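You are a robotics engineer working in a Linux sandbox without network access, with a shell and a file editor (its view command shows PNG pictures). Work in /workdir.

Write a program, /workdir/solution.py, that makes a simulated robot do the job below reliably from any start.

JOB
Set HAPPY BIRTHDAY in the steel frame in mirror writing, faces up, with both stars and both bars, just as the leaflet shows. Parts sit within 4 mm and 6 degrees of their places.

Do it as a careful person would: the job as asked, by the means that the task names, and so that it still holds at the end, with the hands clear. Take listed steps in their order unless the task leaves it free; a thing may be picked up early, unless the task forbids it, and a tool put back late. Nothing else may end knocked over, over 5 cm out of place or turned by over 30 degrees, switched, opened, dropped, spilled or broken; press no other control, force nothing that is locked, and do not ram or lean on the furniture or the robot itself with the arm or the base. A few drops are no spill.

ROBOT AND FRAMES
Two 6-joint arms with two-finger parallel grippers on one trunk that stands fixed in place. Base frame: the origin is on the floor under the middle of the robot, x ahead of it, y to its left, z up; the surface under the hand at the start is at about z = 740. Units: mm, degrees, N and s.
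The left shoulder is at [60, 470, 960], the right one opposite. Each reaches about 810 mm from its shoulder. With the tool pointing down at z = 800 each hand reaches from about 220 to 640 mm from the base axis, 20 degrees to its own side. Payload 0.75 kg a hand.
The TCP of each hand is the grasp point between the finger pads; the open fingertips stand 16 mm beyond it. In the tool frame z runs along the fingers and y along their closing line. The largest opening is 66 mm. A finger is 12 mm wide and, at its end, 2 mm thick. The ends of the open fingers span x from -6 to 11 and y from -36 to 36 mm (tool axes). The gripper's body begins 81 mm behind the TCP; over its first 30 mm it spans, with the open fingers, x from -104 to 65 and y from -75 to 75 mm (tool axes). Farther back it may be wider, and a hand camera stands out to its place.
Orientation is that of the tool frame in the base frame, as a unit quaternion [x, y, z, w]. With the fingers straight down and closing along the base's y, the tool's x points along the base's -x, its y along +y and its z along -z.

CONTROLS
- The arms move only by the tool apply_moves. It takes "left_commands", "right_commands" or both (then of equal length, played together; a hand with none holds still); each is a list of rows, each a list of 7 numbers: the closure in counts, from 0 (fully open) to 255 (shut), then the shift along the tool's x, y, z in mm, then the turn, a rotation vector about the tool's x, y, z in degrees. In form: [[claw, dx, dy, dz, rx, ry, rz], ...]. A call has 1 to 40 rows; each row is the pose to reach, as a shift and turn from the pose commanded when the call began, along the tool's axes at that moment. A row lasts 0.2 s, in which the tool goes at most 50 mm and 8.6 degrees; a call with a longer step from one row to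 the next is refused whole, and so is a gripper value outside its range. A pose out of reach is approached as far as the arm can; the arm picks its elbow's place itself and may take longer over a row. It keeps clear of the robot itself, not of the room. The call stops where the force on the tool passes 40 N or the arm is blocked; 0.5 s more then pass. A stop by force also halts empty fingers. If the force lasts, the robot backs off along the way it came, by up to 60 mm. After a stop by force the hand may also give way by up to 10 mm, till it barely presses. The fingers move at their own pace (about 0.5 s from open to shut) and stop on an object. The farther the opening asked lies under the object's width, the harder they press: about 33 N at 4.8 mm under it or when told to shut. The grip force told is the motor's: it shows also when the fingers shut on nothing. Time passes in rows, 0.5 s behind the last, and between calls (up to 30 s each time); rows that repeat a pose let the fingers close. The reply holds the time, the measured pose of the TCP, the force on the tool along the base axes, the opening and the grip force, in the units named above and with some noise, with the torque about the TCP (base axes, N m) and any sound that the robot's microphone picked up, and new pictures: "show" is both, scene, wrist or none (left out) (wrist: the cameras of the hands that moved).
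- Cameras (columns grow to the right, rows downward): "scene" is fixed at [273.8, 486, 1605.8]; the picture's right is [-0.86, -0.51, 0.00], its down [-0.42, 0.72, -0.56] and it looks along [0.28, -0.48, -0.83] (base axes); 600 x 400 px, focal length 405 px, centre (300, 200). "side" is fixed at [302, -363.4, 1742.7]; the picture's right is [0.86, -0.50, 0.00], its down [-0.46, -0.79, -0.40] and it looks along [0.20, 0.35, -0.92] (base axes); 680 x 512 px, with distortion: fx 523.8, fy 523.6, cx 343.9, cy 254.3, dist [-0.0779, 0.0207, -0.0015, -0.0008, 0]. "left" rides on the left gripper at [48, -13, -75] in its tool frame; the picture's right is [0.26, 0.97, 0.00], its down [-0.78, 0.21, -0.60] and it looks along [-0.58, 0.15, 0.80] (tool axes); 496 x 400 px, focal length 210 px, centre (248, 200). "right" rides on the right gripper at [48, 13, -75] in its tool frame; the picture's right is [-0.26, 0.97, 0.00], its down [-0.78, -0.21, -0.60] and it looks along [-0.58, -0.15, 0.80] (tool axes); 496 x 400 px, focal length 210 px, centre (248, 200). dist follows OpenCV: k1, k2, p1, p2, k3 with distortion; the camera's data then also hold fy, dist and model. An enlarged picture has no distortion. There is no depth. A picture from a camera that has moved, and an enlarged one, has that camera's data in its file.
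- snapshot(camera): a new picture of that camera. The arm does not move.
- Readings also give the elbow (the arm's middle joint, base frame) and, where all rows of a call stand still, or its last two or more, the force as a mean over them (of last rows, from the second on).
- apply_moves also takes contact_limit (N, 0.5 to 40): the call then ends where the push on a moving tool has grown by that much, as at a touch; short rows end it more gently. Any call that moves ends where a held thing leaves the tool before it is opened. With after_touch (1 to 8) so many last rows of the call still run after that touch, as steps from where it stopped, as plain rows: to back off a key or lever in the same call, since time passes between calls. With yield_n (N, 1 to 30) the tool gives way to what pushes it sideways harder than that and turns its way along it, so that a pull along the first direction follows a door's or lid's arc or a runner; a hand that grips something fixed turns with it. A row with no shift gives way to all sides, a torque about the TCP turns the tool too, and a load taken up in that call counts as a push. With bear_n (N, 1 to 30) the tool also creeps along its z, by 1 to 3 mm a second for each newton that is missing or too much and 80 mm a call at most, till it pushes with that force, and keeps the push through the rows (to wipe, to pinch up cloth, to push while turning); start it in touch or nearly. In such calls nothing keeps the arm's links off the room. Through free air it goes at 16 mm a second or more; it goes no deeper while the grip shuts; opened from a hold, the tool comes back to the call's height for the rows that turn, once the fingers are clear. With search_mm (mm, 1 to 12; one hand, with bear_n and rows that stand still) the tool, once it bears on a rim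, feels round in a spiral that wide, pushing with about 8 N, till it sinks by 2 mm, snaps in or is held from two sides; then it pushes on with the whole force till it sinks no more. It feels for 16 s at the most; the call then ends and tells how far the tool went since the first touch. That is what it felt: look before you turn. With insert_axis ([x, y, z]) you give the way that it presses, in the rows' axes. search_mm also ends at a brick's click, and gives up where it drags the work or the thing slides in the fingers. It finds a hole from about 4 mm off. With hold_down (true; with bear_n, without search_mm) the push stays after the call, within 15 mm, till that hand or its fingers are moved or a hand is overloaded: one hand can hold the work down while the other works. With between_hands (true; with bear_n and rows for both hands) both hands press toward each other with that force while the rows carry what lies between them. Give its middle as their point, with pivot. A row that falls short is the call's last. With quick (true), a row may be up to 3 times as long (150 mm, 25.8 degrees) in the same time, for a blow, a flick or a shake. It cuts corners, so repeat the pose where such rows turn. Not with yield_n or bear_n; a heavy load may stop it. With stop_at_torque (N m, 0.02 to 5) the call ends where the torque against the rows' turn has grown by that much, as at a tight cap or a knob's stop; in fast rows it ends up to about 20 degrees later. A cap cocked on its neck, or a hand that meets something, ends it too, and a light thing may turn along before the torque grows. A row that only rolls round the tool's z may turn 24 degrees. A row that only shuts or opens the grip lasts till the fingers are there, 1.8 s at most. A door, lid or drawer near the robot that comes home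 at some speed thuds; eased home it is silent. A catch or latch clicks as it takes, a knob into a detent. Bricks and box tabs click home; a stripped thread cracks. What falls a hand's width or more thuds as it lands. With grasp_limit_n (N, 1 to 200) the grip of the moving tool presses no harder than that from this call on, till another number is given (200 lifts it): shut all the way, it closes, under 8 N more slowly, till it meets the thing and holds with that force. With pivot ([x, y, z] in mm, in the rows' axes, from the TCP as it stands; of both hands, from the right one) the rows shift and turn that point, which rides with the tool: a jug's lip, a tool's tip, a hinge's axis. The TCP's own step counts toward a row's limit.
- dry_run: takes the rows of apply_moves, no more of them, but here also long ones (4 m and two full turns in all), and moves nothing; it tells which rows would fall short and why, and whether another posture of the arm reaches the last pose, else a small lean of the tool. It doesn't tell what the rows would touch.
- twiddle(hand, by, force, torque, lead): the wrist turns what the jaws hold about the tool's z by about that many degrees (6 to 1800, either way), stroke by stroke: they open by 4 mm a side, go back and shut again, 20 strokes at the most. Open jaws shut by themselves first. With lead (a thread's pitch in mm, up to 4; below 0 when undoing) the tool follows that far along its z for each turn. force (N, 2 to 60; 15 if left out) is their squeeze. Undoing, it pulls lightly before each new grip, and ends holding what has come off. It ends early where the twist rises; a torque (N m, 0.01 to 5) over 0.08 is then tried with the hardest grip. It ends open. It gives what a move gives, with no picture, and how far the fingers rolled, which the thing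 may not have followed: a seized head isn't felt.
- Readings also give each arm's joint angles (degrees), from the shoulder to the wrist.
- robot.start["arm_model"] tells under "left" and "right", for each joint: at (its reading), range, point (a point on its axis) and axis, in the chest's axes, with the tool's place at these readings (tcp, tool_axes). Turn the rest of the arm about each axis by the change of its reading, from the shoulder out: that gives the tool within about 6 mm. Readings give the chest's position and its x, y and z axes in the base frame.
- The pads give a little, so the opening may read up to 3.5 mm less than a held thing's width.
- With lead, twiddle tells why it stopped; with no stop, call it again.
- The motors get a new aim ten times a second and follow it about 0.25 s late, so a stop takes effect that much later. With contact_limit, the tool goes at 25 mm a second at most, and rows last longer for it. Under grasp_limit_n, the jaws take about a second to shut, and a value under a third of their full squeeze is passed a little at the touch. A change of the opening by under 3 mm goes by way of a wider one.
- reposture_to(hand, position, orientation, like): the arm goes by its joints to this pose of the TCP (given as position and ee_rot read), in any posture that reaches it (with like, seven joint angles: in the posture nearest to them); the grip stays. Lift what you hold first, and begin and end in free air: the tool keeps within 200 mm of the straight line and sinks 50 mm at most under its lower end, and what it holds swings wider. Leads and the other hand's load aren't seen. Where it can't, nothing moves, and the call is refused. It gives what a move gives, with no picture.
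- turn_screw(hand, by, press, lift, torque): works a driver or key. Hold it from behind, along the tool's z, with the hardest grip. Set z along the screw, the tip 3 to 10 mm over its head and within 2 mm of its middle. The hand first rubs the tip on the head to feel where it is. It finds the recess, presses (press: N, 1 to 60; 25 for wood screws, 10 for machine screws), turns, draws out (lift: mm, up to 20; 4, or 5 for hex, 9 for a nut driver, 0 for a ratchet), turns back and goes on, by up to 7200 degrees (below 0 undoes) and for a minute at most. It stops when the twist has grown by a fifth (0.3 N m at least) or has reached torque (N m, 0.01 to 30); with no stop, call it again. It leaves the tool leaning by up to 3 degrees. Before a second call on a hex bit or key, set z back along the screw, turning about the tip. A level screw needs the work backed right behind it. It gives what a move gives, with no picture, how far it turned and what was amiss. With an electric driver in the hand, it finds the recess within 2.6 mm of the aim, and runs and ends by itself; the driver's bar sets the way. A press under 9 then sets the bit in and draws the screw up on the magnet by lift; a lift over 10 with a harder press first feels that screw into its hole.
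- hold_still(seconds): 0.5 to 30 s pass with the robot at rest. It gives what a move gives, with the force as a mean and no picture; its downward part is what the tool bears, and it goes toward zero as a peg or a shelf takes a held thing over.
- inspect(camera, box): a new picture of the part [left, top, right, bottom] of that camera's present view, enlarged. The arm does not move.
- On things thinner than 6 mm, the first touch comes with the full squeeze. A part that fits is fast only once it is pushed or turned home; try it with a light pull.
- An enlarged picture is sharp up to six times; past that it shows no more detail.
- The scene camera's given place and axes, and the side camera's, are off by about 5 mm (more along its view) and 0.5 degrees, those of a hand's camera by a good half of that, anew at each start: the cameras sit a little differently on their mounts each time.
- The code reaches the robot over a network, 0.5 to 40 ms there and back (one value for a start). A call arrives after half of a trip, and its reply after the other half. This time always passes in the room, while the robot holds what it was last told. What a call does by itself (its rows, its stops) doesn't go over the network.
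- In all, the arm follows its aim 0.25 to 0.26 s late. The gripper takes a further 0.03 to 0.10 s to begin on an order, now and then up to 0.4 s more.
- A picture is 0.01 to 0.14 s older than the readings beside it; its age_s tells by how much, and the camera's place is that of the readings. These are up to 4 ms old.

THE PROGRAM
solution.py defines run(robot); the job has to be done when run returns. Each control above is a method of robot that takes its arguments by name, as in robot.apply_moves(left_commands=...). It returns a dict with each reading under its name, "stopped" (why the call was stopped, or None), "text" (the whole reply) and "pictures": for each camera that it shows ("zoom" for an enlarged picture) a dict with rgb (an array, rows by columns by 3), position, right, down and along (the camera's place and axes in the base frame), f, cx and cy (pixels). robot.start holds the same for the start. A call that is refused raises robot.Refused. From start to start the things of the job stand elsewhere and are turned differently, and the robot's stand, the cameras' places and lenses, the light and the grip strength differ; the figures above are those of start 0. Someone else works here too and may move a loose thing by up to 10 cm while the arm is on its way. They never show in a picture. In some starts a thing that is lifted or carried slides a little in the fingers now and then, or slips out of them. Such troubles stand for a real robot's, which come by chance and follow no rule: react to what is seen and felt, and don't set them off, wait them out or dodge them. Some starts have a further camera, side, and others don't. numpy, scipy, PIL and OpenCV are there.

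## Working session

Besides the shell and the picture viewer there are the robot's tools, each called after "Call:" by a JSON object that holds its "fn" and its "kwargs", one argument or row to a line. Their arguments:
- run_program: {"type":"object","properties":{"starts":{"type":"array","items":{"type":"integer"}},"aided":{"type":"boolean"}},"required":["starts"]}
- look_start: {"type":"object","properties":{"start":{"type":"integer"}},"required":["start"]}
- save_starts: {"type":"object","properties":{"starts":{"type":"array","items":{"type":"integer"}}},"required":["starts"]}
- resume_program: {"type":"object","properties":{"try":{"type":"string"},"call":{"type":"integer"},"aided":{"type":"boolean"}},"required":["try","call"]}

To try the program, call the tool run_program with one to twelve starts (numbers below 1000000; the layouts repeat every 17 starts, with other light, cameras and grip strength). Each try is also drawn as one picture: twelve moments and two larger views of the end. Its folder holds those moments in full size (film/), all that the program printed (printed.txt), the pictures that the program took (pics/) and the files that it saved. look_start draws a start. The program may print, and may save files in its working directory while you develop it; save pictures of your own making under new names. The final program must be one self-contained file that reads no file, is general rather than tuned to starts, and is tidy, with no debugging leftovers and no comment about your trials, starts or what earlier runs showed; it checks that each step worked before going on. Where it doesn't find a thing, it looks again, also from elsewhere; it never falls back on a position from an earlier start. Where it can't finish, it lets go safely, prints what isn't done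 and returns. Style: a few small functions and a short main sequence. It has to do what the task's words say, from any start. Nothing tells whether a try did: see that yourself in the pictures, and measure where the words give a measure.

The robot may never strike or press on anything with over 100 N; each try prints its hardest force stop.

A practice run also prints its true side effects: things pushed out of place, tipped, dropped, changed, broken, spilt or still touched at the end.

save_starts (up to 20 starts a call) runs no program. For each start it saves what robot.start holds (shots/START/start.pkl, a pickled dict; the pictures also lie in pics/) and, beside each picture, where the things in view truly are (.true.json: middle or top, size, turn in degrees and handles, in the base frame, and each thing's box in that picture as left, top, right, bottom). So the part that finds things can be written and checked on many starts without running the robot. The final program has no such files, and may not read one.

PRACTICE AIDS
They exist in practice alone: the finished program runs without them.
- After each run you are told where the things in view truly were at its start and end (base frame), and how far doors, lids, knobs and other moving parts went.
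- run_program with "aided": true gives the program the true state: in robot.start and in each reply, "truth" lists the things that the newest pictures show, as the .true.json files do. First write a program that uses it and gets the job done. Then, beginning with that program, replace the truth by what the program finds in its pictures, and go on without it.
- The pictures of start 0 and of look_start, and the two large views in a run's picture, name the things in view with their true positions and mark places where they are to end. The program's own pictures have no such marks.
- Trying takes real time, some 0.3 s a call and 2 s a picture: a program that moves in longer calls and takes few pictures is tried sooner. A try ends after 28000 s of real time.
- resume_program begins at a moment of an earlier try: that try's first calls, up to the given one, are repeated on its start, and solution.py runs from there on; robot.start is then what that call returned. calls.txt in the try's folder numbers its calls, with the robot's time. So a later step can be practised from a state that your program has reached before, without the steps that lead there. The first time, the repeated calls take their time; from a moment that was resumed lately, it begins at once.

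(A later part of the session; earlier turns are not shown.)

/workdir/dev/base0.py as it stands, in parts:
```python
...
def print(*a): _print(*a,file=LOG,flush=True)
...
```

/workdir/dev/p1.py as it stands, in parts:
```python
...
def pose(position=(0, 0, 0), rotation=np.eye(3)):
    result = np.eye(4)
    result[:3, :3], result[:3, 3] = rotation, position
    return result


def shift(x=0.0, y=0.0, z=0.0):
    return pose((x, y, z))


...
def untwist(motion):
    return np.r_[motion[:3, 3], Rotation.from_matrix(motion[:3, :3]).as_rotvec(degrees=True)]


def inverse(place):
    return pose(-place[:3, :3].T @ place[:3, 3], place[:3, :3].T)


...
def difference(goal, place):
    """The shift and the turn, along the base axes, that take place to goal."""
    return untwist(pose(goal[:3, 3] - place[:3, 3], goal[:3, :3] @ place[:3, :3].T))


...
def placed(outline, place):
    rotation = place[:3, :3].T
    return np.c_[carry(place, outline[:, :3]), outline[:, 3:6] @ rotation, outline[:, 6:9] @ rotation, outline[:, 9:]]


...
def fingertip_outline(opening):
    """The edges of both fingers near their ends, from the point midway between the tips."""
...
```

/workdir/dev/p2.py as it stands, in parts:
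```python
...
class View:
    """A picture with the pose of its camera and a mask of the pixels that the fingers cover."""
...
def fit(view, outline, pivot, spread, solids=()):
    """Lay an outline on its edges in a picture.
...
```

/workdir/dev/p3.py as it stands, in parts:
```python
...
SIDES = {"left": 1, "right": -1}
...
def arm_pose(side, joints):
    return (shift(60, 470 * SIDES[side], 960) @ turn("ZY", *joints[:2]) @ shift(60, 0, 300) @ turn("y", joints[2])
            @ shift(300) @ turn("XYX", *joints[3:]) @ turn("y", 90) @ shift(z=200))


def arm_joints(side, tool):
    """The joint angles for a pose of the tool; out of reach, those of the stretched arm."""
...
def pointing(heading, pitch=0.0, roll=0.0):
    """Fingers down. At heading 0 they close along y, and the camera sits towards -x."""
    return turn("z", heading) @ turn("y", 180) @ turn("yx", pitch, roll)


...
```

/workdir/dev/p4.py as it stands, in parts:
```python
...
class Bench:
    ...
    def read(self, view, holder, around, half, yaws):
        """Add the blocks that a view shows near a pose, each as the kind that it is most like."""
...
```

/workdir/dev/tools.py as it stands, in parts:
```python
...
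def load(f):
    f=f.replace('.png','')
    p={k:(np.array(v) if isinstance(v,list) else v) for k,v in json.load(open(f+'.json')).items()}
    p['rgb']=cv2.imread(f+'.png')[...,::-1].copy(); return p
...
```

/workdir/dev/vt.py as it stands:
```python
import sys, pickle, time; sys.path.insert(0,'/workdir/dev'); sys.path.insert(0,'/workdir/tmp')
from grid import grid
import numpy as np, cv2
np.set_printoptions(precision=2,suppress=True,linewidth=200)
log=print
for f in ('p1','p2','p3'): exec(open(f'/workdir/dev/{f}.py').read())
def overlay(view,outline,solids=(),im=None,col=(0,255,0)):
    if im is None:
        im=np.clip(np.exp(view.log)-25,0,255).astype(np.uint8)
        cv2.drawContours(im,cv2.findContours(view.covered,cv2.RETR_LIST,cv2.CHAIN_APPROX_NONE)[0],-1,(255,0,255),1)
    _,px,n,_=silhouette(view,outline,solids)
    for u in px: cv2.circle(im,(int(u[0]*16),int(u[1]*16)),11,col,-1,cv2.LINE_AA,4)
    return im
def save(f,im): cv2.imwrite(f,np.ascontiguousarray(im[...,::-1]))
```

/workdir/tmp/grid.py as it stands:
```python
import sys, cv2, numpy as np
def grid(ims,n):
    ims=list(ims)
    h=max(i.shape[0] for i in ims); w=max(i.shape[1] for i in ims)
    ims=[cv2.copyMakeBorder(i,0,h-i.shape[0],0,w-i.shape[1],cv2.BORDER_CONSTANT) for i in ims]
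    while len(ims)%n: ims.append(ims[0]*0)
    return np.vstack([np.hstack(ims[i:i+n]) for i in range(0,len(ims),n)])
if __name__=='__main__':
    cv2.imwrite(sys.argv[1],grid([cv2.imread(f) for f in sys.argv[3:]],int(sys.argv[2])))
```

Call:
{"fn": "run_program", "kwargs": {
  "starts": [16,3]
}}

```text
start 16: the program ran to its end; ended at 172 s after 126 calls; force stops 0; side effects: none; picture: runs/009_start16/film.png
truly, at the start (base frame, mm): steel type frame middle [603.0, -57.0, 751.0], turned -80.0 degrees; star ornament middle [468.0, -227.0, 760.0], turned -92.0 degrees; wood letter h middle [539.0, 152.0, 760.0], turned -90.0 degrees; wood letter a middle [602.0, 292.0, 760.0], turned -90.0 degrees; wood letter p middle [592.0, -232.0, 760.0], turned -92.0 degrees; wood letter p middle [589.0, -302.0, 760.0], turned -92.0 degrees; wood letter y middle [527.0, -299.0, 760.0], turned -92.0 degrees; star ornament middle [465.0, -297.0, 760.0], turned -92.0 degrees; wood letter b middle [601.0, 152.0, 760.0], turned -90.0 degrees; wood letter i middle [478.0, 222.0, 760.0], turned -90.0 degrees; wood letter r middle [586.0, -372.0, 760.0], turned -92.0 degrees; wood letter t middle [530.0, -229.0, 760.0], turned -92.0 degrees; wood letter h middle [478.0, 292.0, 760.0], turned -90.0 degrees; wood letter d middle [540.0, 292.0, 760.0], turned -90.0 degrees; wood letter a middle [602.0, 222.0, 760.0], turned -90.0 degrees; wood letter y middle [524.0, -369.0, 760.0], turned -92.0 degrees
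truly, at the end (base frame, mm): steel type frame middle [603.0, -57.0, 751.0], turned -80.0 degrees; star ornament middle [468.0, -227.0, 760.0], turned -92.0 degrees; wood letter h middle [539.0, 152.0, 760.0], turned -90.0 degrees; wood letter a middle [602.0, 292.0, 760.0], turned -90.0 degrees; wood letter p middle [592.0, -232.0, 760.0], turned -92.0 degrees; wood letter p middle [589.0, -302.0, 760.0], turned -92.0 degrees; wood letter y middle [527.0, -299.0, 760.0], turned -92.0 degrees; star ornament middle [465.0, -297.0, 760.0], turned -92.0 degrees; wood letter b middle [601.0, 152.0, 760.0], turned -90.0 degrees; wood letter i middle [478.0, 222.0, 760.0], turned -90.0 degrees; wood letter r middle [586.0, -372.0, 760.0], turned -92.0 degrees; wood letter t middle [530.0, -229.0, 760.0], turned -92.0 degrees; wood letter h middle [478.0, 292.0, 760.0], turned -90.0 degrees; wood letter d middle [540.0, 292.0, 760.0], turned -90.0 degrees; wood letter a middle [602.0, 222.0, 760.0], turned -90.0 degrees; wood letter y middle [524.0, -369.0, 760.0], turned -92.0 degrees
171.16959977149963 1797880160.8829381

start 3: the program ran to its end; ended at 174 s after 126 calls; force stops 0; side effects: none; picture: runs/009_start3/film.png
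truly, at the start (base frame, mm): steel type frame middle [513.0, -38.0, 751.0], turned -88.0 degrees; star ornament middle [475.0, -228.0, 760.0], turned -101.0 degrees; wood letter h middle [533.0, 152.0, 760.0], turned -91.0 degrees; wood letter a middle [599.0, 290.0, 760.0], turned -91.0 degrees; wood letter p middle [597.0, -251.0, 760.0], turned -101.0 degrees; wood letter p middle [584.0, -319.0, 760.0], turned -101.0 degrees; wood letter y middle [523.0, -308.0, 760.0], turned -101.0 degrees; star ornament middle [462.0, -297.0, 760.0], turned -101.0 degrees; wood letter b middle [595.0, 151.0, 760.0], turned -91.0 degrees; wood letter i middle [473.0, 224.0, 760.0], turned -91.0 degrees; wood letter r middle [571.0, -388.0, 760.0], turned -101.0 degrees; wood letter t middle [536.0, -239.0, 760.0], turned -101.0 degrees; wood letter h middle [475.0, 294.0, 760.0], turned -91.0 degrees; wood letter d middle [537.0, 292.0, 760.0], turned -91.0 degrees; wood letter a middle [597.0, 220.0, 760.0], turned -91.0 degrees; wood letter y middle [510.0, -377.0, 760.0], turned -101.0 degrees
truly, at the end (base frame, mm): steel type frame middle [513.0, -38.0, 751.0], turned -88.0 degrees; star ornament middle [475.0, -228.0, 760.0], turned -101.0 degrees; wood letter h middle [533.0, 152.0, 760.0], turned -91.0 degrees; wood letter a middle [599.0, 290.0, 760.0], turned -91.0 degrees; wood letter p middle [597.0, -251.0, 760.0], turned -101.0 degrees; wood letter p middle [584.0, -319.0, 760.0], turned -101.0 degrees; wood letter y middle [523.0, -308.0, 760.0], turned -101.0 degrees; star ornament middle [462.0, -297.0, 760.0], turned -101.0 degrees; wood letter b middle [595.0, 151.0, 760.0], turned -91.0 degrees; wood letter i middle [473.0, 224.0, 760.0], turned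 -91.0 degrees; wood letter r middle [571.0, -388.0, 760.0], turned -101.0 degrees; wood letter t middle [536.0, -239.0, 760.0], turned -101.0 degrees; wood letter h middle [475.0, 294.0, 760.0], turned -91.0 degrees; wood letter d middle [537.0, 292.0, 760.0], turned -91.0 degrees; wood letter a middle [597.0, 220.0, 760.0], turned -91.0 degrees; wood letter y middle [510.0, -377.0, 760.0], turned -101.0 degrees
168.69681358337402 1797880161.6207094
```

```bash
cd /workdir; ls runs; python3 - <<'E'
import pickle,numpy as np,glob
np.set_printoptions(precision=2,suppress=True,linewidth=200,floatmode='fixed',sign=' ')
d=pickle.load(open(sorted(glob.glob('runs/*_start16/data.pkl'))[-1],'rb'))
one=np.array([1,1,-1,1,1,1.])
for tag,o,q,t in d[:35]: print(tag[:2],f'{o[-1][0]:5.2f}',q[0]*one,q[1]*one)
E
```

```text
002_start16
003_start16
004_start16
005_start16
006_start16
007_start16
008_start16
009_start16
009_start3
a -2.00 [-1.40 -0.35 -1.97 -0.31 -2.58 -2.11] [-1.49 -1.13 -1.49 -0.94 -2.13 -2.36]
a -1.00 [-1.29 -0.36 -1.85  0.93 -1.80 -2.34] [-1.27 -1.24 -1.63 -0.06 -1.49 -1.92]
st -0.85 [-1.11 -0.32 -1.60  1.15 -1.59 -2.21] [-1.24 -1.17 -1.57  0.11 -1.46 -2.01]
st -0.70 [-0.95 -0.30 -1.50  1.33 -1.52 -2.21] [-1.10 -1.17 -1.39  0.54 -1.05 -1.81]
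st -0.55 [-0.92 -0.17 -1.36  1.40 -1.40 -2.25] [-0.90 -1.17 -1.34  0.67 -0.99 -1.86]
st -0.40 [-0.63  0.05 -1.13  1.17 -1.03 -1.83] [-0.90 -0.99 -0.93  0.63 -0.39 -1.48]
st -0.25 [-0.63  0.19 -0.96  1.51 -0.82 -2.02] [-0.46 -0.87 -0.87  0.41 -0.34 -0.95]
st -0.10 [-0.36  0.36 -0.76  1.62 -0.73 -1.36] [-0.17 -0.65 -0.83  0.45 -0.59 -0.74]
st  0.05 [-0.30  0.34 -0.82  1.68 -0.88 -1.16] [-0.24 -0.37 -0.47  1.13 -0.18 -0.94]
st  0.20 [ 0.18  0.59 -0.52  1.78 -0.26 -0.83] [-0.02 -0.29 -0.44  1.07 -0.15 -0.93]
st  0.35 [ 0.32  0.73 -0.38  2.17 -0.20 -0.75] [ 0.13  0.01  0.16  0.80  0.42 -0.21]
st  0.50 [ 0.48  0.73 -0.36  2.15 -0.15 -0.66] [ 0.14  0.01  0.13  1.46  0.55 -0.44]
st  0.65 [ 0.56  0.76 -0.35  2.30 -0.20 -0.69] [ 0.20  0.02  0.17  1.43  0.54 -0.18]
st  0.80 [ 0.87  1.17 -0.09  2.10  0.15 -0.01] [ 0.42  0.29  0.18  1.75  0.42 -0.09]
st  0.95 [ 0.83  1.34  0.27  2.80  0.42 -0.31] [ 0.87  0.37  0.26  1.54  0.50  0.53]
st  0.80 [ 0.83  1.36  0.30  2.82  0.44 -0.23] [ 0.88  0.37  0.27  1.53  0.50  0.55]
st  0.65 [ 0.86  1.36  0.29  2.80  0.43 -0.28] [ 0.88  0.36  0.27  1.53  0.52  0.56]
st  0.50 [ 0.82  1.31  0.11  2.63 -0.20 -0.43] [ 0.83  0.39  0.34  1.39  0.36 -0.06]
st  0.35 [ 0.80  1.36  0.19  2.57 -0.04 -0.59] [ 0.72  0.36  0.32  1.22  0.36 -0.13]
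st  0.20 [ 0.72  1.32  0.20  2.61 -0.02 -0.87] [ 0.40  0.37  0.34  1.11  0.42 -0.52]
st  0.05 [ 0.37  1.30  0.17  2.64 -0.09 -1.07] [ 0.35  0.37  0.30  0.90  0.22 -0.61]
st -0.10 [ 0.12  1.32  0.16  2.61 -0.34 -1.84] [ 0.00  0.36  0.29  0.96  0.07 -1.18]
st -0.25 [ 0.14  1.14 -0.08  1.60 -0.39 -1.21] [ 0.11  0.27  0.20  0.54 -0.21 -0.80]
st -0.40 [ 0.10  1.13 -0.20  1.48 -0.58 -0.95] [ 0.13  0.22  0.14  0.05 -0.37 -0.51]
st -0.55 [-0.08  1.07 -0.33  1.57 -0.85 -1.33] [-0.05  0.03 -0.02  0.16 -0.38 -0.85]
st -0.70 [-0.21  0.90 -0.42  1.58 -0.97 -1.95] [-0.39 -0.29 -0.46  0.37 -0.75 -1.58]
st -0.85 [-0.23  0.86 -0.39  1.44 -0.86 -1.89] [-0.49 -0.33 -0.53  0.22 -0.82 -1.41]
st -1.00 [-0.34  0.57 -0.76  0.67 -1.15 -1.45] [-0.55 -0.57 -0.69 -0.12 -0.81 -1.36]
st -1.15 [-0.36  0.53 -0.86  0.51 -1.44 -1.47] [-0.83 -0.61 -0.68 -0.26 -0.75 -1.52]
st -1.30 [-0.73  0.33 -0.96  0.59 -1.42 -1.82] [-0.87 -0.69 -0.80 -0.48 -0.95 -1.68]
st -1.45 [-0.89  0.10 -1.33  0.43 -1.85 -2.29] [-1.09 -1.08 -1.27 -0.16 -1.64 -2.64]
ho -1.45 [-0.91  0.01 -1.40  0.44 -1.85 -2.32] [-1.10 -1.11 -1.27 -0.53 -1.48 -2.19]
ho -1.45 [-0.93 -0.09 -1.51  0.44 -1.85 -2.34] [-1.13 -1.12 -1.26 -0.53 -1.45 -2.20]
ho -1.45 [-0.95 -0.13 -1.54  0.45 -1.85 -2.37] [-1.15 -1.14 -1.24 -0.55 -1.41 -2.21]
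st -1.21 [-0.93 -0.12 -1.98  0.06 -1.75 -2.34] [-1.14 -1.13 -1.27 -0.87 -1.01 -2.16]
```

```bash
cd /workdir; cat > tmp/t4.py <<'E'
exec(open('/workdir/dev/vt.py').read())
np.set_printoptions(floatmode='fixed',sign=' ')
from scipy.optimize import least_squares
R={}
for st in(16,3):
    d=pickle.load(open(f'/workdir/runs/009_start{st}/data.pkl','rb'))
    tags=np.array([x[0] for x in d])
    for a,side in enumerate(SIDES):
        Q=np.array([x[2][a] for x in d])
        def sim(j,p):
            c,h=p; q=Q[0,j]; out=[]
            for x in d:
                for o in x[1][:,j]: q=np.clip(q,o+c-h,o+c+h)
                out.append(q)
            return np.array(out)
        res=np.zeros_like(Q); P=[]
        for j in range(6):
            m=np.isin(tags,['stair','step','ramp'])
            r=least_squares(lambda p:(sim(j,p)-Q[:,j])[m],[0,0.3],diff_step=1e-2); res[:,j]=Q[:,j]-sim(j,r.x); P.append(r.x)
        print(st,side,'centre',np.array(P)[:,0],'half',np.array(P)[:,1])
        for t in('stair','step','ramp','dither'): print('   ',t.ljust(6),res[tags==t].mean(0),res[tags==t].std(0))
        R[st,side]=res
        b=arm_joints(side,shift(330,230*SIDES[side],830)@pointing(90*SIDES[side],15)@shift(0,0,-14))
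        C=np.array([difference(arm_pose(side,b+r)@shift(z=14),arm_pose(side,b)@shift(z=14)) for r in res])
        for t in('stair','step','ramp','dither'): print('   cart',t.ljust(6),C[tags==t].std(0))
        R[st,side,'c']=C
for a,b in(((16,'left'),(16,'right')),((3,'left'),(3,'right')),((16,'left'),(3,'left'))):
    print(a,b,np.array([np.corrcoef(R[a][:,j],R[b][:,j])[0,1] for j in range(6)]),np.array([np.corrcoef(R[(*a,'c')][:,j],R[(*b,'c')][:,j])[0,1] for j in range(6)]))
print(np.corrcoef(R[16,'left'].T)); print(np.corrcoef(R[16,'left','c'].T))
for i in range(2,34): print(R[16,'left','c'][i],R[16,'right','c'][i])
E
python3 tmp/t4.py
```

```text
16 left centre [ 0.15  0.90  0.30  1.90 -0.45 -1.04] half [ 0.29  0.51  0.39  0.15  0.17  0.11]
    stair  [ 0.01  0.05 -0.00  0.03 -0.01 -0.05] [ 0.14  0.13  0.15  0.26  0.15  0.31]
    step   [-0.05 -0.02 -0.02  0.03 -0.01 -0.01] [ 0.11  0.13  0.16  0.28  0.20  0.32]
    ramp   [ 0.10 -0.02  0.04 -0.11  0.02  0.09] [ 0.11  0.10  0.17  0.14  0.16  0.17]
    dither [ 0.20  0.14 -0.02 -0.14 -0.01  0.16] [ 0.10  0.15  0.18  0.16  0.19  0.25]
   cart stair  [ 0.75  0.58  0.38  0.14  0.13  0.16]
   cart step   [ 0.90  0.79  1.10  0.16  0.20  0.19]
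   cart ramp   [ 0.95  0.59  0.50  0.11  0.13  0.15]
   cart dither [ 1.03  0.73  1.03  0.12  0.19  0.15]
16 right centre [-0.02 -0.05  0.03  0.89 -0.08 -0.78] half [ 0.32  0.46  0.43  0.04  0.09  0.12]
    stair  [ 0.07  0.02  0.10 -0.01 -0.01  0.07] [ 0.13  0.10  0.15  0.21  0.21  0.29]
    step   [-0.03 -0.04 -0.04  0.03  0.02 -0.06] [ 0.10  0.16  0.15  0.21  0.15  0.27]
    ramp   [-0.03  0.09 -0.04 -0.05 -0.03  0.04] [ 0.10  0.13  0.10  0.29  0.18  0.35]
    dither [-0.01  0.27 -0.16  0.02  0.06 -0.03] [ 0.11  0.18  0.18  0.16  0.16  0.24]
   cart stair  [ 0.57  0.49  0.48  0.13  0.14  0.13]
   cart step   [ 0.87  0.73  0.93  0.16  0.19  0.20]
   cart ramp   [ 0.70  0.64  0.86  0.22  0.19  0.16]
   cart dither [ 1.03  0.87  1.26  0.14  0.15  0.18]
3 left centre [ 0.20  0.78  0.34  1.92 -0.38 -1.01] half [ 0.31  0.49  0.35  0.09  0.09  0.20]
    stair  [ 0.00  0.02 -0.06  0.12  0.08 -0.07] [ 0.10  0.08  0.11  0.20  0.16  0.20]
    step   [-0.01 -0.03  0.01 -0.04 -0.02 -0.01] [ 0.10  0.07  0.13  0.24  0.18  0.28]
    ramp   [ 0.03  0.05  0.06 -0.06 -0.07  0.11] [ 0.09  0.08  0.11  0.17  0.20  0.21]
    dither [ 0.18  0.24 -0.04 -0.11 -0.00  0.15] [ 0.07  0.15  0.10  0.16  0.17  0.19]
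   cart stair  [ 0.53  0.46  0.39  0.12  0.14  0.19]
   cart step   [ 0.93  0.71  0.74  0.16  0.20  0.17]
   cart ramp   [ 0.64  0.61  0.51  0.14  0.20  0.13]
   cart dither [ 0.85  0.79  0.97  0.18  0.20  0.12]
3 right centre [-0.04 -0.06  0.01  0.89 -0.03 -0.71] half [ 0.20  0.45  0.40  0.10  0.08  0.23]
    stair  [-0.00  0.07  0.08  0.06 -0.06 -0.07] [ 0.09  0.12  0.13  0.17  0.15  0.21]
    step   [-0.00 -0.08 -0.02  0.01  0.03 -0.02] [ 0.11  0.09  0.15  0.24  0.20  0.25]
    ramp   [ 0.01  0.10 -0.07 -0.10  0.02  0.16] [ 0.10  0.10  0.10  0.24  0.17  0.29]
    dither [ 0.03  0.18 -0.13 -0.07  0.10  0.10] [ 0.06  0.12  0.12  0.18  0.20  0.19]
   cart stair  [ 0.39  0.53  0.34  0.10  0.13  0.17]
   cart step   [ 0.88  0.73  0.93  0.17  0.18  0.18]
   cart ramp   [ 0.74  0.54  0.53  0.15  0.19  0.21]
   cart dither [ 0.75  0.72  0.76  0.16  0.17  0.15]
(16, 'left') (16, 'right') [ 0.14  0.52  0.09  0.09  0.08  0.18] [ 0.06 -0.05  0.60 -0.07  0.25  0.10]
(3, 'left') (3, 'right') [ 0.16  0.65  0.37  0.19  0.00  0.20] [ 0.28 -0.18  0.62 -0.19  0.18  0.17]
(16, 'left') (3, 'left') [ 0.38  0.50  0.34  0.02 -0.04  0.17] [ 0.45  0.44  0.66  0.07  0.27  0.17]
[[ 1.00  0.37 -0.11 -0.47  0.21  0.57]
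 [ 0.37  1.00 -0.23 -0.14 -0.02  0.25]
 [-0.11 -0.23  1.00 -0.20 -0.56 -0.05]
 [-0.47 -0.14 -0.20  1.00  0.01 -0.76]
 [ 0.21 -0.02 -0.56  0.01  1.00  0.14]
 [ 0.57  0.25 -0.05 -0.76  0.14  1.00]]
[[ 1.00 -0.06  0.34 -0.19 -0.50  0.04]
 [-0.06  1.00 -0.56  0.45  0.42  0.35]
 [ 0.34 -0.56  1.00 -0.42 -0.53 -0.21]
 [-0.19  0.45 -0.42  1.00  0.09 -0.02]
 [-0.50  0.42 -0.53  0.09  1.00  0.23]
 [ 0.04  0.35 -0.21 -0.02  0.23  1.00]]
[-0.58  0.23 -1.27  0.22  0.02 -0.06] [-0.36 -0.79 -2.14 -0.05 -0.04  0.03]
[-0.30  0.30 -0.65  0.17 -0.09  0.09] [-0.97 -0.22 -0.96  0.14  0.18 -0.17]
[-0.75 -0.46 -0.52  0.10 -0.05  0.22] [-1.19 -0.17 -0.50  0.18  0.00  0.07]
[-0.95 -0.56 -0.47 -0.05  0.23  0.30] [-0.44 -0.79  0.23  0.05  0.19 -0.07]
[-1.42 -0.87 -0.47  0.07  0.27  0.35] [-1.48 -0.42 -0.14 -0.17  0.09  0.10]
[-0.53 -0.63 -0.34  0.01  0.08  0.02] [-1.38 -0.06 -1.01 -0.21 -0.14  0.16]
[-0.82 -1.00 -0.02 -0.13 -0.14  0.02] [-0.79  0.43 -0.68  0.07  0.15 -0.03]
[-0.42  0.54 -0.09 -0.03  0.22  0.09] [-1.08  0.05 -0.84 -0.04 -0.04  0.28]
[-0.03  0.91 -0.20  0.08  0.06  0.00] [ 0.22  0.31 -0.22 -0.26  0.07  0.14]
[-0.25  0.81  0.33 -0.07  0.03  0.22] [-0.34  0.20  0.23  0.03  0.19 -0.00]
[-0.45  0.64  0.54 -0.12 -0.09  0.37] [ 0.33 -0.66  0.58 -0.01 -0.03 -0.10]
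[-0.61  0.81 -0.51 -0.17  0.23  0.21] [-0.20 -0.40 -0.59  0.04 -0.00 -0.16]
[-0.19  0.39 -0.11  0.09  0.07  0.03] [-1.26  0.13 -0.64 -0.16 -0.09 -0.08]
[-0.09  0.38 -0.11  0.10  0.06 -0.05] [-1.31  0.38 -0.60 -0.11 -0.06 -0.13]
[ 0.02  0.50 -0.11  0.09  0.05 -0.06] [-1.82  0.56 -0.45 -0.07  0.12 -0.27]
[ 0.69  0.34 -0.41 -0.02 -0.31  0.05] [-1.21  0.61 -0.30 -0.03 -0.05  0.12]
[ 0.03  0.63 -0.53  0.12 -0.09 -0.08] [-1.34 -0.18 -0.26 -0.08  0.10 -0.02]
[ 0.03  1.45 -0.37  0.26 -0.02 -0.05] [-1.10 -1.29 -0.32 -0.13  0.24  0.02]
[-0.32  0.57  0.05  0.33 -0.10 -0.35] [-1.25 -0.87 -0.29 -0.14  0.18  0.09]
[ 0.44 -0.28  0.23  0.32 -0.15  0.09] [-0.01 -0.93 -0.27 -0.00  0.14  0.16]
[-0.37 -0.85  0.47 -0.12  0.14  0.07] [-0.16  0.02 -0.53 -0.12  0.05  0.05]
[ 0.20 -0.28 -0.26 -0.06  0.07 -0.21] [-0.24  0.32 -0.99 -0.33  0.02  0.04]
[ 0.67  0.03 -0.81  0.08 -0.02 -0.16] [-0.77  0.61 -0.63 -0.20  0.17  0.04]
[ 1.12  0.22 -0.54  0.15  0.00  0.20] [-0.91 -0.25 -0.56  0.01  0.08  0.10]
[ 1.63  0.59 -0.55  0.20  0.12  0.05] [-1.12  0.10 -0.91 -0.03  0.25 -0.13]
[ 0.75  0.00 -0.24 -0.17  0.16 -0.02] [-1.79  0.01 -0.55 -0.15  0.30 -0.06]
[ 1.83  0.34 -0.66 -0.19  0.06  0.03] [-1.27 -0.34 -0.61 -0.19  0.46 -0.13]
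[ 0.94 -0.27 -0.30 -0.06  0.09 -0.19] [-1.44  0.11 -0.97 -0.23  0.42  0.01]
[ 0.73  0.14 -0.64 -0.07  0.03  0.18] [-1.11  0.44 -0.39  0.18 -0.02  0.27]
[ 0.32  0.23 -0.45 -0.07  0.03  0.18] [-1.27 -0.56 -0.50 -0.07  0.07  0.12]
[-0.18  0.43 -0.25 -0.07  0.03  0.18] [-1.17 -0.66 -0.40 -0.07  0.07  0.12]
[-0.38  0.42 -0.15 -0.07  0.03  0.18] [-1.06 -0.76 -0.19 -0.07  0.07  0.12]
```

```bash
cd /workdir; n=$(grep -n "gripped A" runs/008_start16/log.txt | head -1 | cut -d: -f1); tail -n +$n runs/008_start16/log.txt | head -32 | cut -c1-170; python3 tmp/grid.py tmp/g1.png 4 runs/008_start16/v04[6-9]*.jpg runs/008_start16/v05[2-5]*.jpg runs/008_start16/v05[89]*.jpg runs/008_start16/v06[13]*.jpg
```

```text
gripped A 24.7 [-1.57 -2.87 10.81]
     left miss [-3.5   0.34 -6.54  0.19  0.03 -1.  ] dq [-0.25  0.26  0.77 -0.13 -0.76  0.89] way [-1.  1.  1. -1. -1.  1.] t 191.8
  align left frame [-0.84 -2.95  8.05 -2.25  1.54 -4.06] 0.99
   [ v046_frame ]
   [ v047_A ]
  measure A [ 0.48 -0.17  0.72  0.03  0.96  2.12] 0.99 0.9
     left miss [ 1.61  1.84 -1.65 -0.05  0.56  0.93] dq [ 0.35  0.09  0.16 -0.46 -0.05 -0.41] way [ 1. -1.  1. -1. -1. -1.] t 193.4
     left miss [ 0.22  1.5  -0.31  0.25 -0.28 -0.48] dq [ 0.01 -0.16  0.34  0.31 -0.07  0.39] way [ 1. -1.  1. -1. -1.  1.] t 194.5
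     left miss [ 0.84 -0.13  0.33  0.03  0.04  0.65] dq [ 0.02  0.06 -0.2   0.16  0.1  -0.72] way [ 1. -1.  1. -1. -1. -1.] t 195.6
   settled 3 [-0.94  0.09  0.77  0.63 -0.77 -0.65]
     left miss [-0.89 -4.26  4.05 -0.11 -0.42 -1.1 ] dq [-0.32  0.18 -1.19  0.23  0.76  0.61] way [-1.  1. -1.  1. -1.  1.] t 197.2
     left miss [-1.49 -2.96  2.95 -1.04  0.05  0.65] dq [-0.14 -0.52  0.61 -0.58 -1.01 -0.44] way [ 1. -1.  1. -1. -1. -1.] t 198.3
     left miss [-1.19 -0.56  3.05  0.13 -0.12 -0.62] dq [-0.15 -0.26 -0.14  0.12  0.49  0.38] way [ 1.  1. -1.  1.  1.  1.] t 199.4
     left miss [-0.99 -0.86  3.05 -0.06  0.03  0.58] dq [-0.16 -0.33  0.02  0.15  0.18 -0.85] way [ 1.  1.  1. -1. -1. -1.] t 200.6
     left miss [-0.72 -0.88  3.09 -0.23  0.06 -0.4 ] dq [-0.02 -0.3  -0.01 -0.3   0.19  0.5 ] way [ 1.  1.  1. -1. -1.  1.] t 201.7
     left miss [-0.56 -0.95  3.05 -0.3   0.06  0.19] dq [-0.05 -0.36  0.13 -0.18 -0.02 -0.16] way [ 1.  1.  1.  1. -1. -1.] t 202.8
     left miss [-0.33 -2.01  3.14 -0.1   0.18 -0.33] dq [-0.04  0.07 -0.78 -0.26  0.75  0.32] way [ 1.  1. -1.  1. -1.  1.] t 204.0
   settled 5 [ 0.39  2.1  -3.16  0.12 -0.16  0.34]
  lowered [24.24 29.39  8.17 -0.15 -0.12 -0.33] for 18.1 29.7
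  slid [24.   28.22  8.32  1.33 -1.39 -1.  ] [ 1.7 -9.6  6.6]
  down [23.98 28.53  8.22  1.31 -1.38 -0.92] [-8.4  7.2 22.6]
     left miss [ -0.2    5.9  -20.3    1.64  -0.04  -0.2 ] dq [ 0.    1.66  0.64  0.91 -0.91 -0.05] way [-1. -1. -1.  1.  1. -1.] t 210.8
  align left frame [ 2.28 -3.64  6.67 -2.11  2.33 -3.67] 1.0
   [ v048_frame ]
   [ v049_A ]
  measure A [ 6.09  1.78 -0.    0.    0.    1.23] 1.0 0.96
SET A [24.19 31.48  0.    0.    0.    1.23] for 18.1 29.7 t 210.8
     left miss [ 5.81  4.81  8.17 -0.54 -1.13  1.12] dq [ 0.87 -1.02  0.01 -0.29 -0.23 -0.01] way [ 1.  1. -1. -1.  1.  1.] t 214.6
  align left left case [ 4.42  7.1   2.18 -2.48  0.67  2.92] 1.0
   [ v050_left  ]
   [ v051_H ]
  measure H [-0.31 -0.07  0.    0.    0.   -0.14] 1.0 0.97
```

View /workdir/tmp/g1.png

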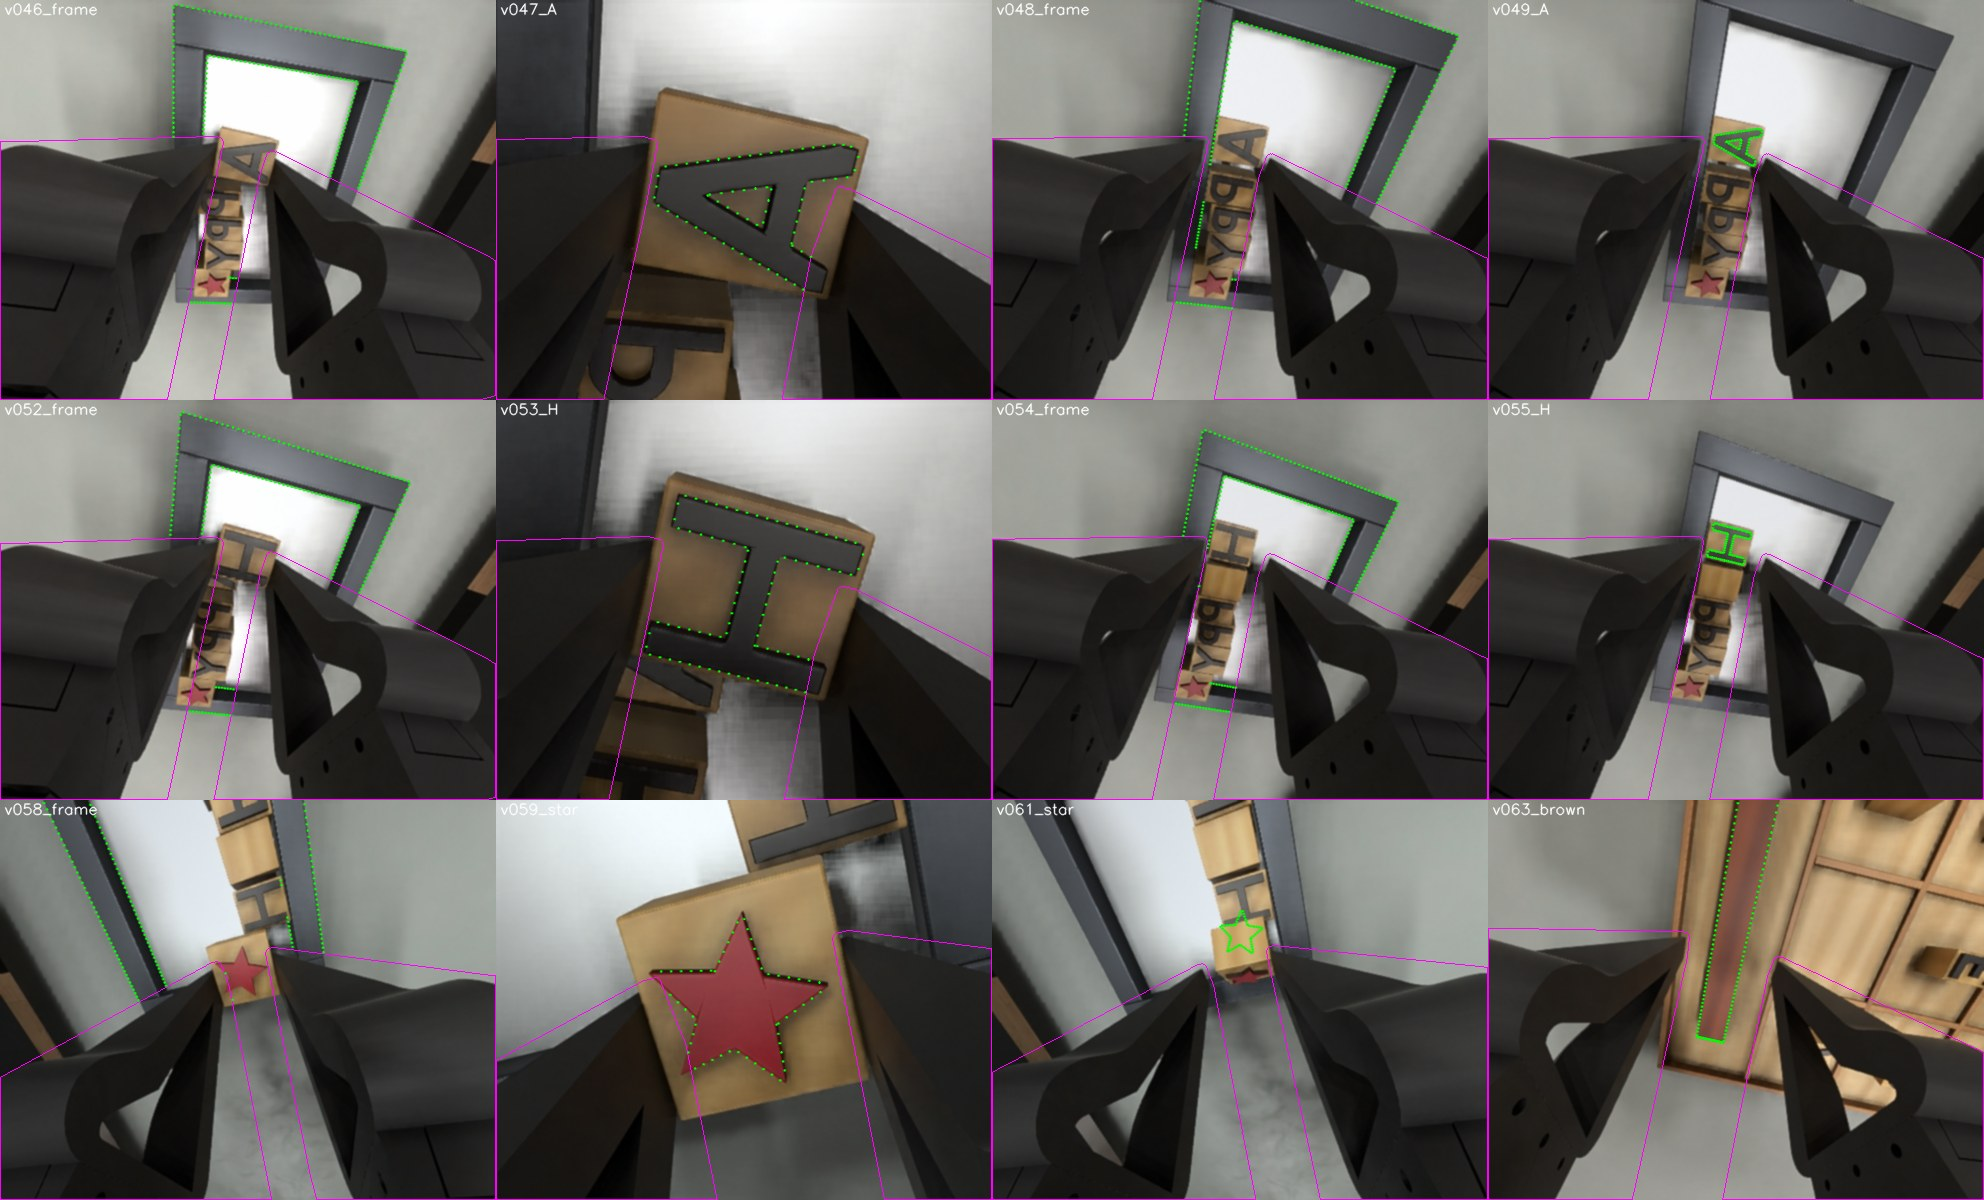

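```bash
cd /workdir; cat > tmp/t5.py <<'E'
exec(open('/workdir/dev/vt.py').read())
for gap in (66,68):
  A=[];ims=[]
  for i in range(17):
    s=pickle.load(open(f'/workdir/shots/{i}/start.pkl','rb'))
    for side in SIDES:
        T=pose(s[side+'_position'],Rotation.from_quat(s[side+'_ee_rot']).as_matrix())
        v=View(s['pictures'][side]); tip=T@shift(1.5,0,15); o=placed(fingertip_outline(gap),tip)
        m,sh=fit(v,o,tip,[3,3,3,.3,.3,.3]); A.append([*untwist(inverse(T)@m@tip),sh])
  A=np.array(A); g=A[:,6]>0.7
  print(gap,g.sum(),A[g].mean(0),A[g].std(0), A[0::2][g[0::2]].mean(0),A[1::2][g[1::2]].mean(0))
print(A[:,6])
E
python3 tmp/t5.py
```

```text
66 34 [ 4.49 -0.16 15.06 -0.01 -0.13  0.01  0.99] [2.27 1.98 3.25 0.13 0.01 0.12 0.02] [ 4.72 -0.64 14.65 -0.13 -0.13  0.09  0.99] [ 4.26  0.32 15.48  0.11 -0.13 -0.07  0.98]
68 34 [ 3.24 -0.16 17.87 -0.01 -0.12  0.01  0.99] [2.34 1.98 3.34 0.13 0.01 0.13 0.02] [ 3.49 -0.27 17.45 -0.13 -0.12  0.1   1.  ] [ 3.   -0.06 18.29  0.11 -0.12 -0.09  0.99]
[1.   1.   1.   1.   1.   1.   1.   0.89 1.   0.98 1.   1.   1.   0.94 1.   0.99 0.97 1.   1.   1.   1.   0.97 1.   0.99 0.99 1.   1.   1.   1.   1.   1.   1.   1.   1.  ]
```

```bash
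cd /workdir; n=$(grep -n "gripped brown" runs/008_start16/log.txt | head -1 | cut -d: -f1); tail -n +$((n-13)) runs/008_start16/log.txt | head -14 | cut -c1-170;  n=$(grep -n "gripped I" runs/008_start16/log.txt | head -1 | cut -d: -f1); tail -n +$((n-13)) runs/008_start16/log.txt | head -14 | cut -c1-170; tail -32 runs/008_start16/log.txt | cut -c1-170; cat runs/008_start16/pics/$(ls runs/008_start16/pics | grep left.json | sed -n 20p) | head -c 600
```

```text
     left miss [ -1.73   0.18 -11.48   0.04   0.51  -0.55] dq [ 0.04  0.9   0.34 -0.26 -0.62  0.75] way [-1.  1.  1. -1. -1.  1.] t 282.3
  align left left case [ 3.24  9.48  2.82 -3.09  0.99  1.14] 0.99
   [ v062_left  ]
   [ v063_brown ]
  measure brown [ 1.2   0.12  0.    0.    0.   -0.1 ] 1.0 
     left miss [ 6.41 -0.85 17.96 -0.45 -1.48  0.08] dq [ 0.1  -0.55 -2.12  0.08  1.11 -0.18] way [-1.  1. -1.  1. -1. -1.] t 284.1
     left miss [-1.71  0.6  -2.73 -0.16  0.01 -0.49] dq [ 0.09 -0.86  2.29 -0.37 -1.35  0.88] way [-1.  1.  1. -1. -1.  1.] t 285.4
     left miss [ 3.21 -1.45 17.06  0.28 -0.73  0.39] dq [-0.22 -0.43 -2.37  0.75  2.06 -1.05] way [-1.  1. -1.  1.  1. -1.] t 286.5
     left miss [ 0.11  2.65 -2.14 -0.58 -0.02 -0.  ] dq [ 0.42 -0.67  1.86 -0.75 -1.27  0.77] way [ 1.  1.  1. -1. -1.  1.] t 287.9
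     left miss [ 3.01 -3.55 12.66 -0.05 -0.91  0.21] dq [-0.32 -0.39 -1.53  0.42  0.94 -0.76] way [-1.  1. -1.  1.  1. -1.] t 289.0
     left miss [-0.29 -0.95 -2.64 -0.32 -0.3  -0.28] dq [-0.01 -0.48  1.55 -0.37 -1.39  0.58] way [ 1.  1.  1. -1. -1.  1.] t 290.1
     left miss [ 1.24  1.92  7.36  0.05 -0.16  0.31] dq [ 0.16 -0.7  -0.    0.16  0.52 -0.27] way [ 1.  1. -1.  1.  1. -1.] t 291.3
   settled 5 [-1.3  -1.9  -7.37 -0.06  0.14 -0.31]
gripped brown 0.1 [-19.9    1.3   15.37]
     left miss [ 6.06  0.5  10.13 -0.63 -1.63  0.71] dq [ 0.29 -1.21  0.05  0.11 -0.66 -0.37] way [ 1.  1. -1. -1.  1.  1.] t 359.9
  align left left case [ 4.37  7.66  2.6  -2.43  1.06  2.8 ] 1.0
   [ v076_left  ]
   [ v077_I ]
  measure I [ 0.53 -0.02  0.    0.    0.    0.15] 1.0 0.97
     left miss [ 2.08  0.45 -0.68  0.09 -0.32  0.38] dq [ 0.05  0.16 -0.17  0.27 -0.34 -0.44] way [ 1.  1.  1. -1. -1.  1.] t 361.9
     left miss [-2.62 -0.02 -0.94  0.12  0.59 -0.32] dq [-0.06  0.08  0.04 -0.1   0.52  0.22] way [ 1.  1.  1. -1.  1.  1.] t 363.0
     left miss [ 0.92  0.97  0.19  0.27 -0.15  0.42] dq [ 0.01 -0.04 -0.03  0.48 -0.1  -0.71] way [ 1. -1.  1.  1. -1. -1.] t 364.2
     left miss [-0.49 -0.13  1.09 -0.04  0.11 -0.03] dq [-0.   -0.14  0.02 -0.06  0.22  0.02] way [ 1. -1.  1. -1.  1.  1.] t 365.3
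     left miss [ 0.88 -0.17 -2.42  0.03 -0.31 -0.37] dq [-0.02  0.33 -0.06  0.04 -0.47  0.43] way [ 1.  1.  1.  1. -1.  1.] t 366.4
     left miss [-2.61 -0.61 -1.01 -0.12  0.95  0.71] dq [-0.02  0.16 -0.04 -0.47  0.6  -0.57] way [ 1. -1.  1. -1.  1. -1.] t 367.6
     left miss [ 4.52 -0.23  2.19 -0.09 -1.41 -0.75] dq [ 0.03 -0.22 -0.07  0.36 -0.92  0.75] way [ 1. -1.  1.  1. -1.  1.] t 368.7
   settled 5 [-4.77  0.29 -2.29  0.03  1.45  0.69]
gripped I 24.4 [-1.2   4.77 13.79]
     right miss [-1.66 -1.07  1.45  0.01  0.63  0.48] dq [-0.15 -0.18 -0.01  0.38  0.7  -0.82] way [-1.  1. -1.  1.  1. -1.] t 603.9
     right miss [ 3.39  1.61  3.58  0.29 -1.11 -0.37] dq [ 0.1  -0.24 -0.07 -0.22 -0.77  0.63] way [ 1.  1. -1. -1. -1.  1.] t 605.0
     right miss [-2.66 -0.47 -1.55  0.15  0.62  0.26] dq [-0.09 -0.21  0.63  0.43  0.07 -0.48] way [-1.  1.  1.  1.  1. -1.] t 606.1
     right miss [ 2.54  0.73  2.25 -0.16 -0.43 -0.32] dq [ 0.11  0.36 -1.09 -0.37  0.44  0.47] way [ 1.  1. -1. -1. -1.  1.] t 607.2
   settled 5 [-2.62 -0.71 -2.23  0.18  0.41  0.33]
gripped blue 13.2 [-0.86  2.57 28.23]
     right miss [-0.42  4.03  1.65  0.08 -0.08 -0.11] dq [ 0.24  0.4  -1.1   0.03  0.66  0.19] way [ 1.  1. -1. -1.  1.  1.] t 613.3
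  align right frame [ 11.24 -13.87  -4.92   0.52   3.3   -6.96] 0.93
   [ v120_frame ]
   [ v121_blue ]
  measure blue [-1.06 -3.24 -3.    0.25 -0.92  0.68] 0.97 
     right miss [-0.37  0.92 -0.12  0.08  0.16  0.38] dq [-0.    0.06 -0.12  0.23 -0.08 -0.5 ] way [ 1.  1. -1. -1.  1.  1.] t 614.5
   settled 1 [ 0.4  -0.93 -1.01  1.58  0.51 -0.41]
     right miss [ 0.91  0.95  5.13  0.27 -0.07 -0.41] dq [-0.06 -0.43 -0.34  0.1   0.55  0.19] way [-1.  1.  1.  1. -1.  1.] t 615.9
     right miss [ 1.21  2.35  5.23  0.23 -0.66  1.1 ] dq [ 0.14 -0.43 -0.25 -0.53  0.09 -0.72] way [ 1.  1.  1. -1. -1. -1.] t 617.0
     right miss [ 1.21  2.55  4.83  0.99 -0.28 -0.66] dq [-0.04 -0.5  -0.08 -0.02 -0.31  0.72] way [-1.  1.  1.  1. -1.  1.] t 618.1
     right miss [-0.05  2.66  4.52  0.77 -0.04  0.23] dq [ 0.01 -0.49 -0.08  0.29 -0.24 -0.33] way [ 1.  1.  1.  1.  1. -1.] t 619.3
     right miss [-1.7   2.5   4.03  0.19 -0.42  0.28] dq [ 0.42 -0.31 -0.24 -0.37  0.3   0.28] way [ 1.  1.  1. -1.  1.  1.] t 620.4
     right miss [0.01 2.45 2.83 0.75 0.17 0.36] dq [-0.09 -0.32 -0.05  0.53 -0.41 -0.66] way [-1.  1.  1.  1. -1. -1.] t 621.5
     right miss [-2.39  1.25  1.13 -0.02 -0.08  0.04] dq [ 0.36 -0.07 -0.11 -0.1   0.24  0.33] way [ 1.  1.  1. -1.  1.  1.] t 622.6
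   settled 5 [ 2.38 -1.24 -1.13  0.02  0.08 -0.04]
  lowered [ -5.1  -39.95  17.62   0.08  -0.02   0.04] for 0 -32.55
  slid [ -4.79 -32.15  14.97   0.32   5.99   1.31] [-2.3  8.2 14.9]
  down [ -2.89 -28.77   7.33   0.22   0.79  -0.15] [-6.5 -4.5 27.8]
     right miss [  1.9  -14.4  -24.2   -3.03   1.44  -1.02] dq [-0.92  2.24  1.03  0.21  0.08 -0.02] way [-1. -1. -1.  1.  1. -1.] t 632.5
  align right frame [  8.18 -13.62  -5.44   0.25   2.97  -7.18] 0.87
   [ v122_frame ]
   [ v123_blue ]
  measure blue [-5.4   0.02 -0.    0.    0.    1.04] 0.17 
SET blue [ -5.4  -32.53   0.     0.     0.     1.04] for 0 -32.55 t 632.5
     left miss [-0.17  1.15 -1.02  0.06  0.12  0.68] dq [ 0.15  0.02  0.19  0.07 -0.2  -0.54] way [ 1. -1.  1.  1.  1. -1.] t 634.3
     right miss [ 1.8  -2.12  4.23 -0.37 -0.37  0.33] dq [-0.22 -0.38 -0.58 -0.65  0.74 -0.03] way [-1. -1.  1.  1.  1. -1.] t 638.8
{"position": [311.1, -107.0, 888.7], "right": [-0.95, -0.3121, 0.0152], "down": [-0.285, 0.8852, 0.3676], "along": [-0.1283, 0.3449, -0.9299], "f": 209.6, "cx": 248.0, "cy": 200.0, "age_s": 0.13}
```

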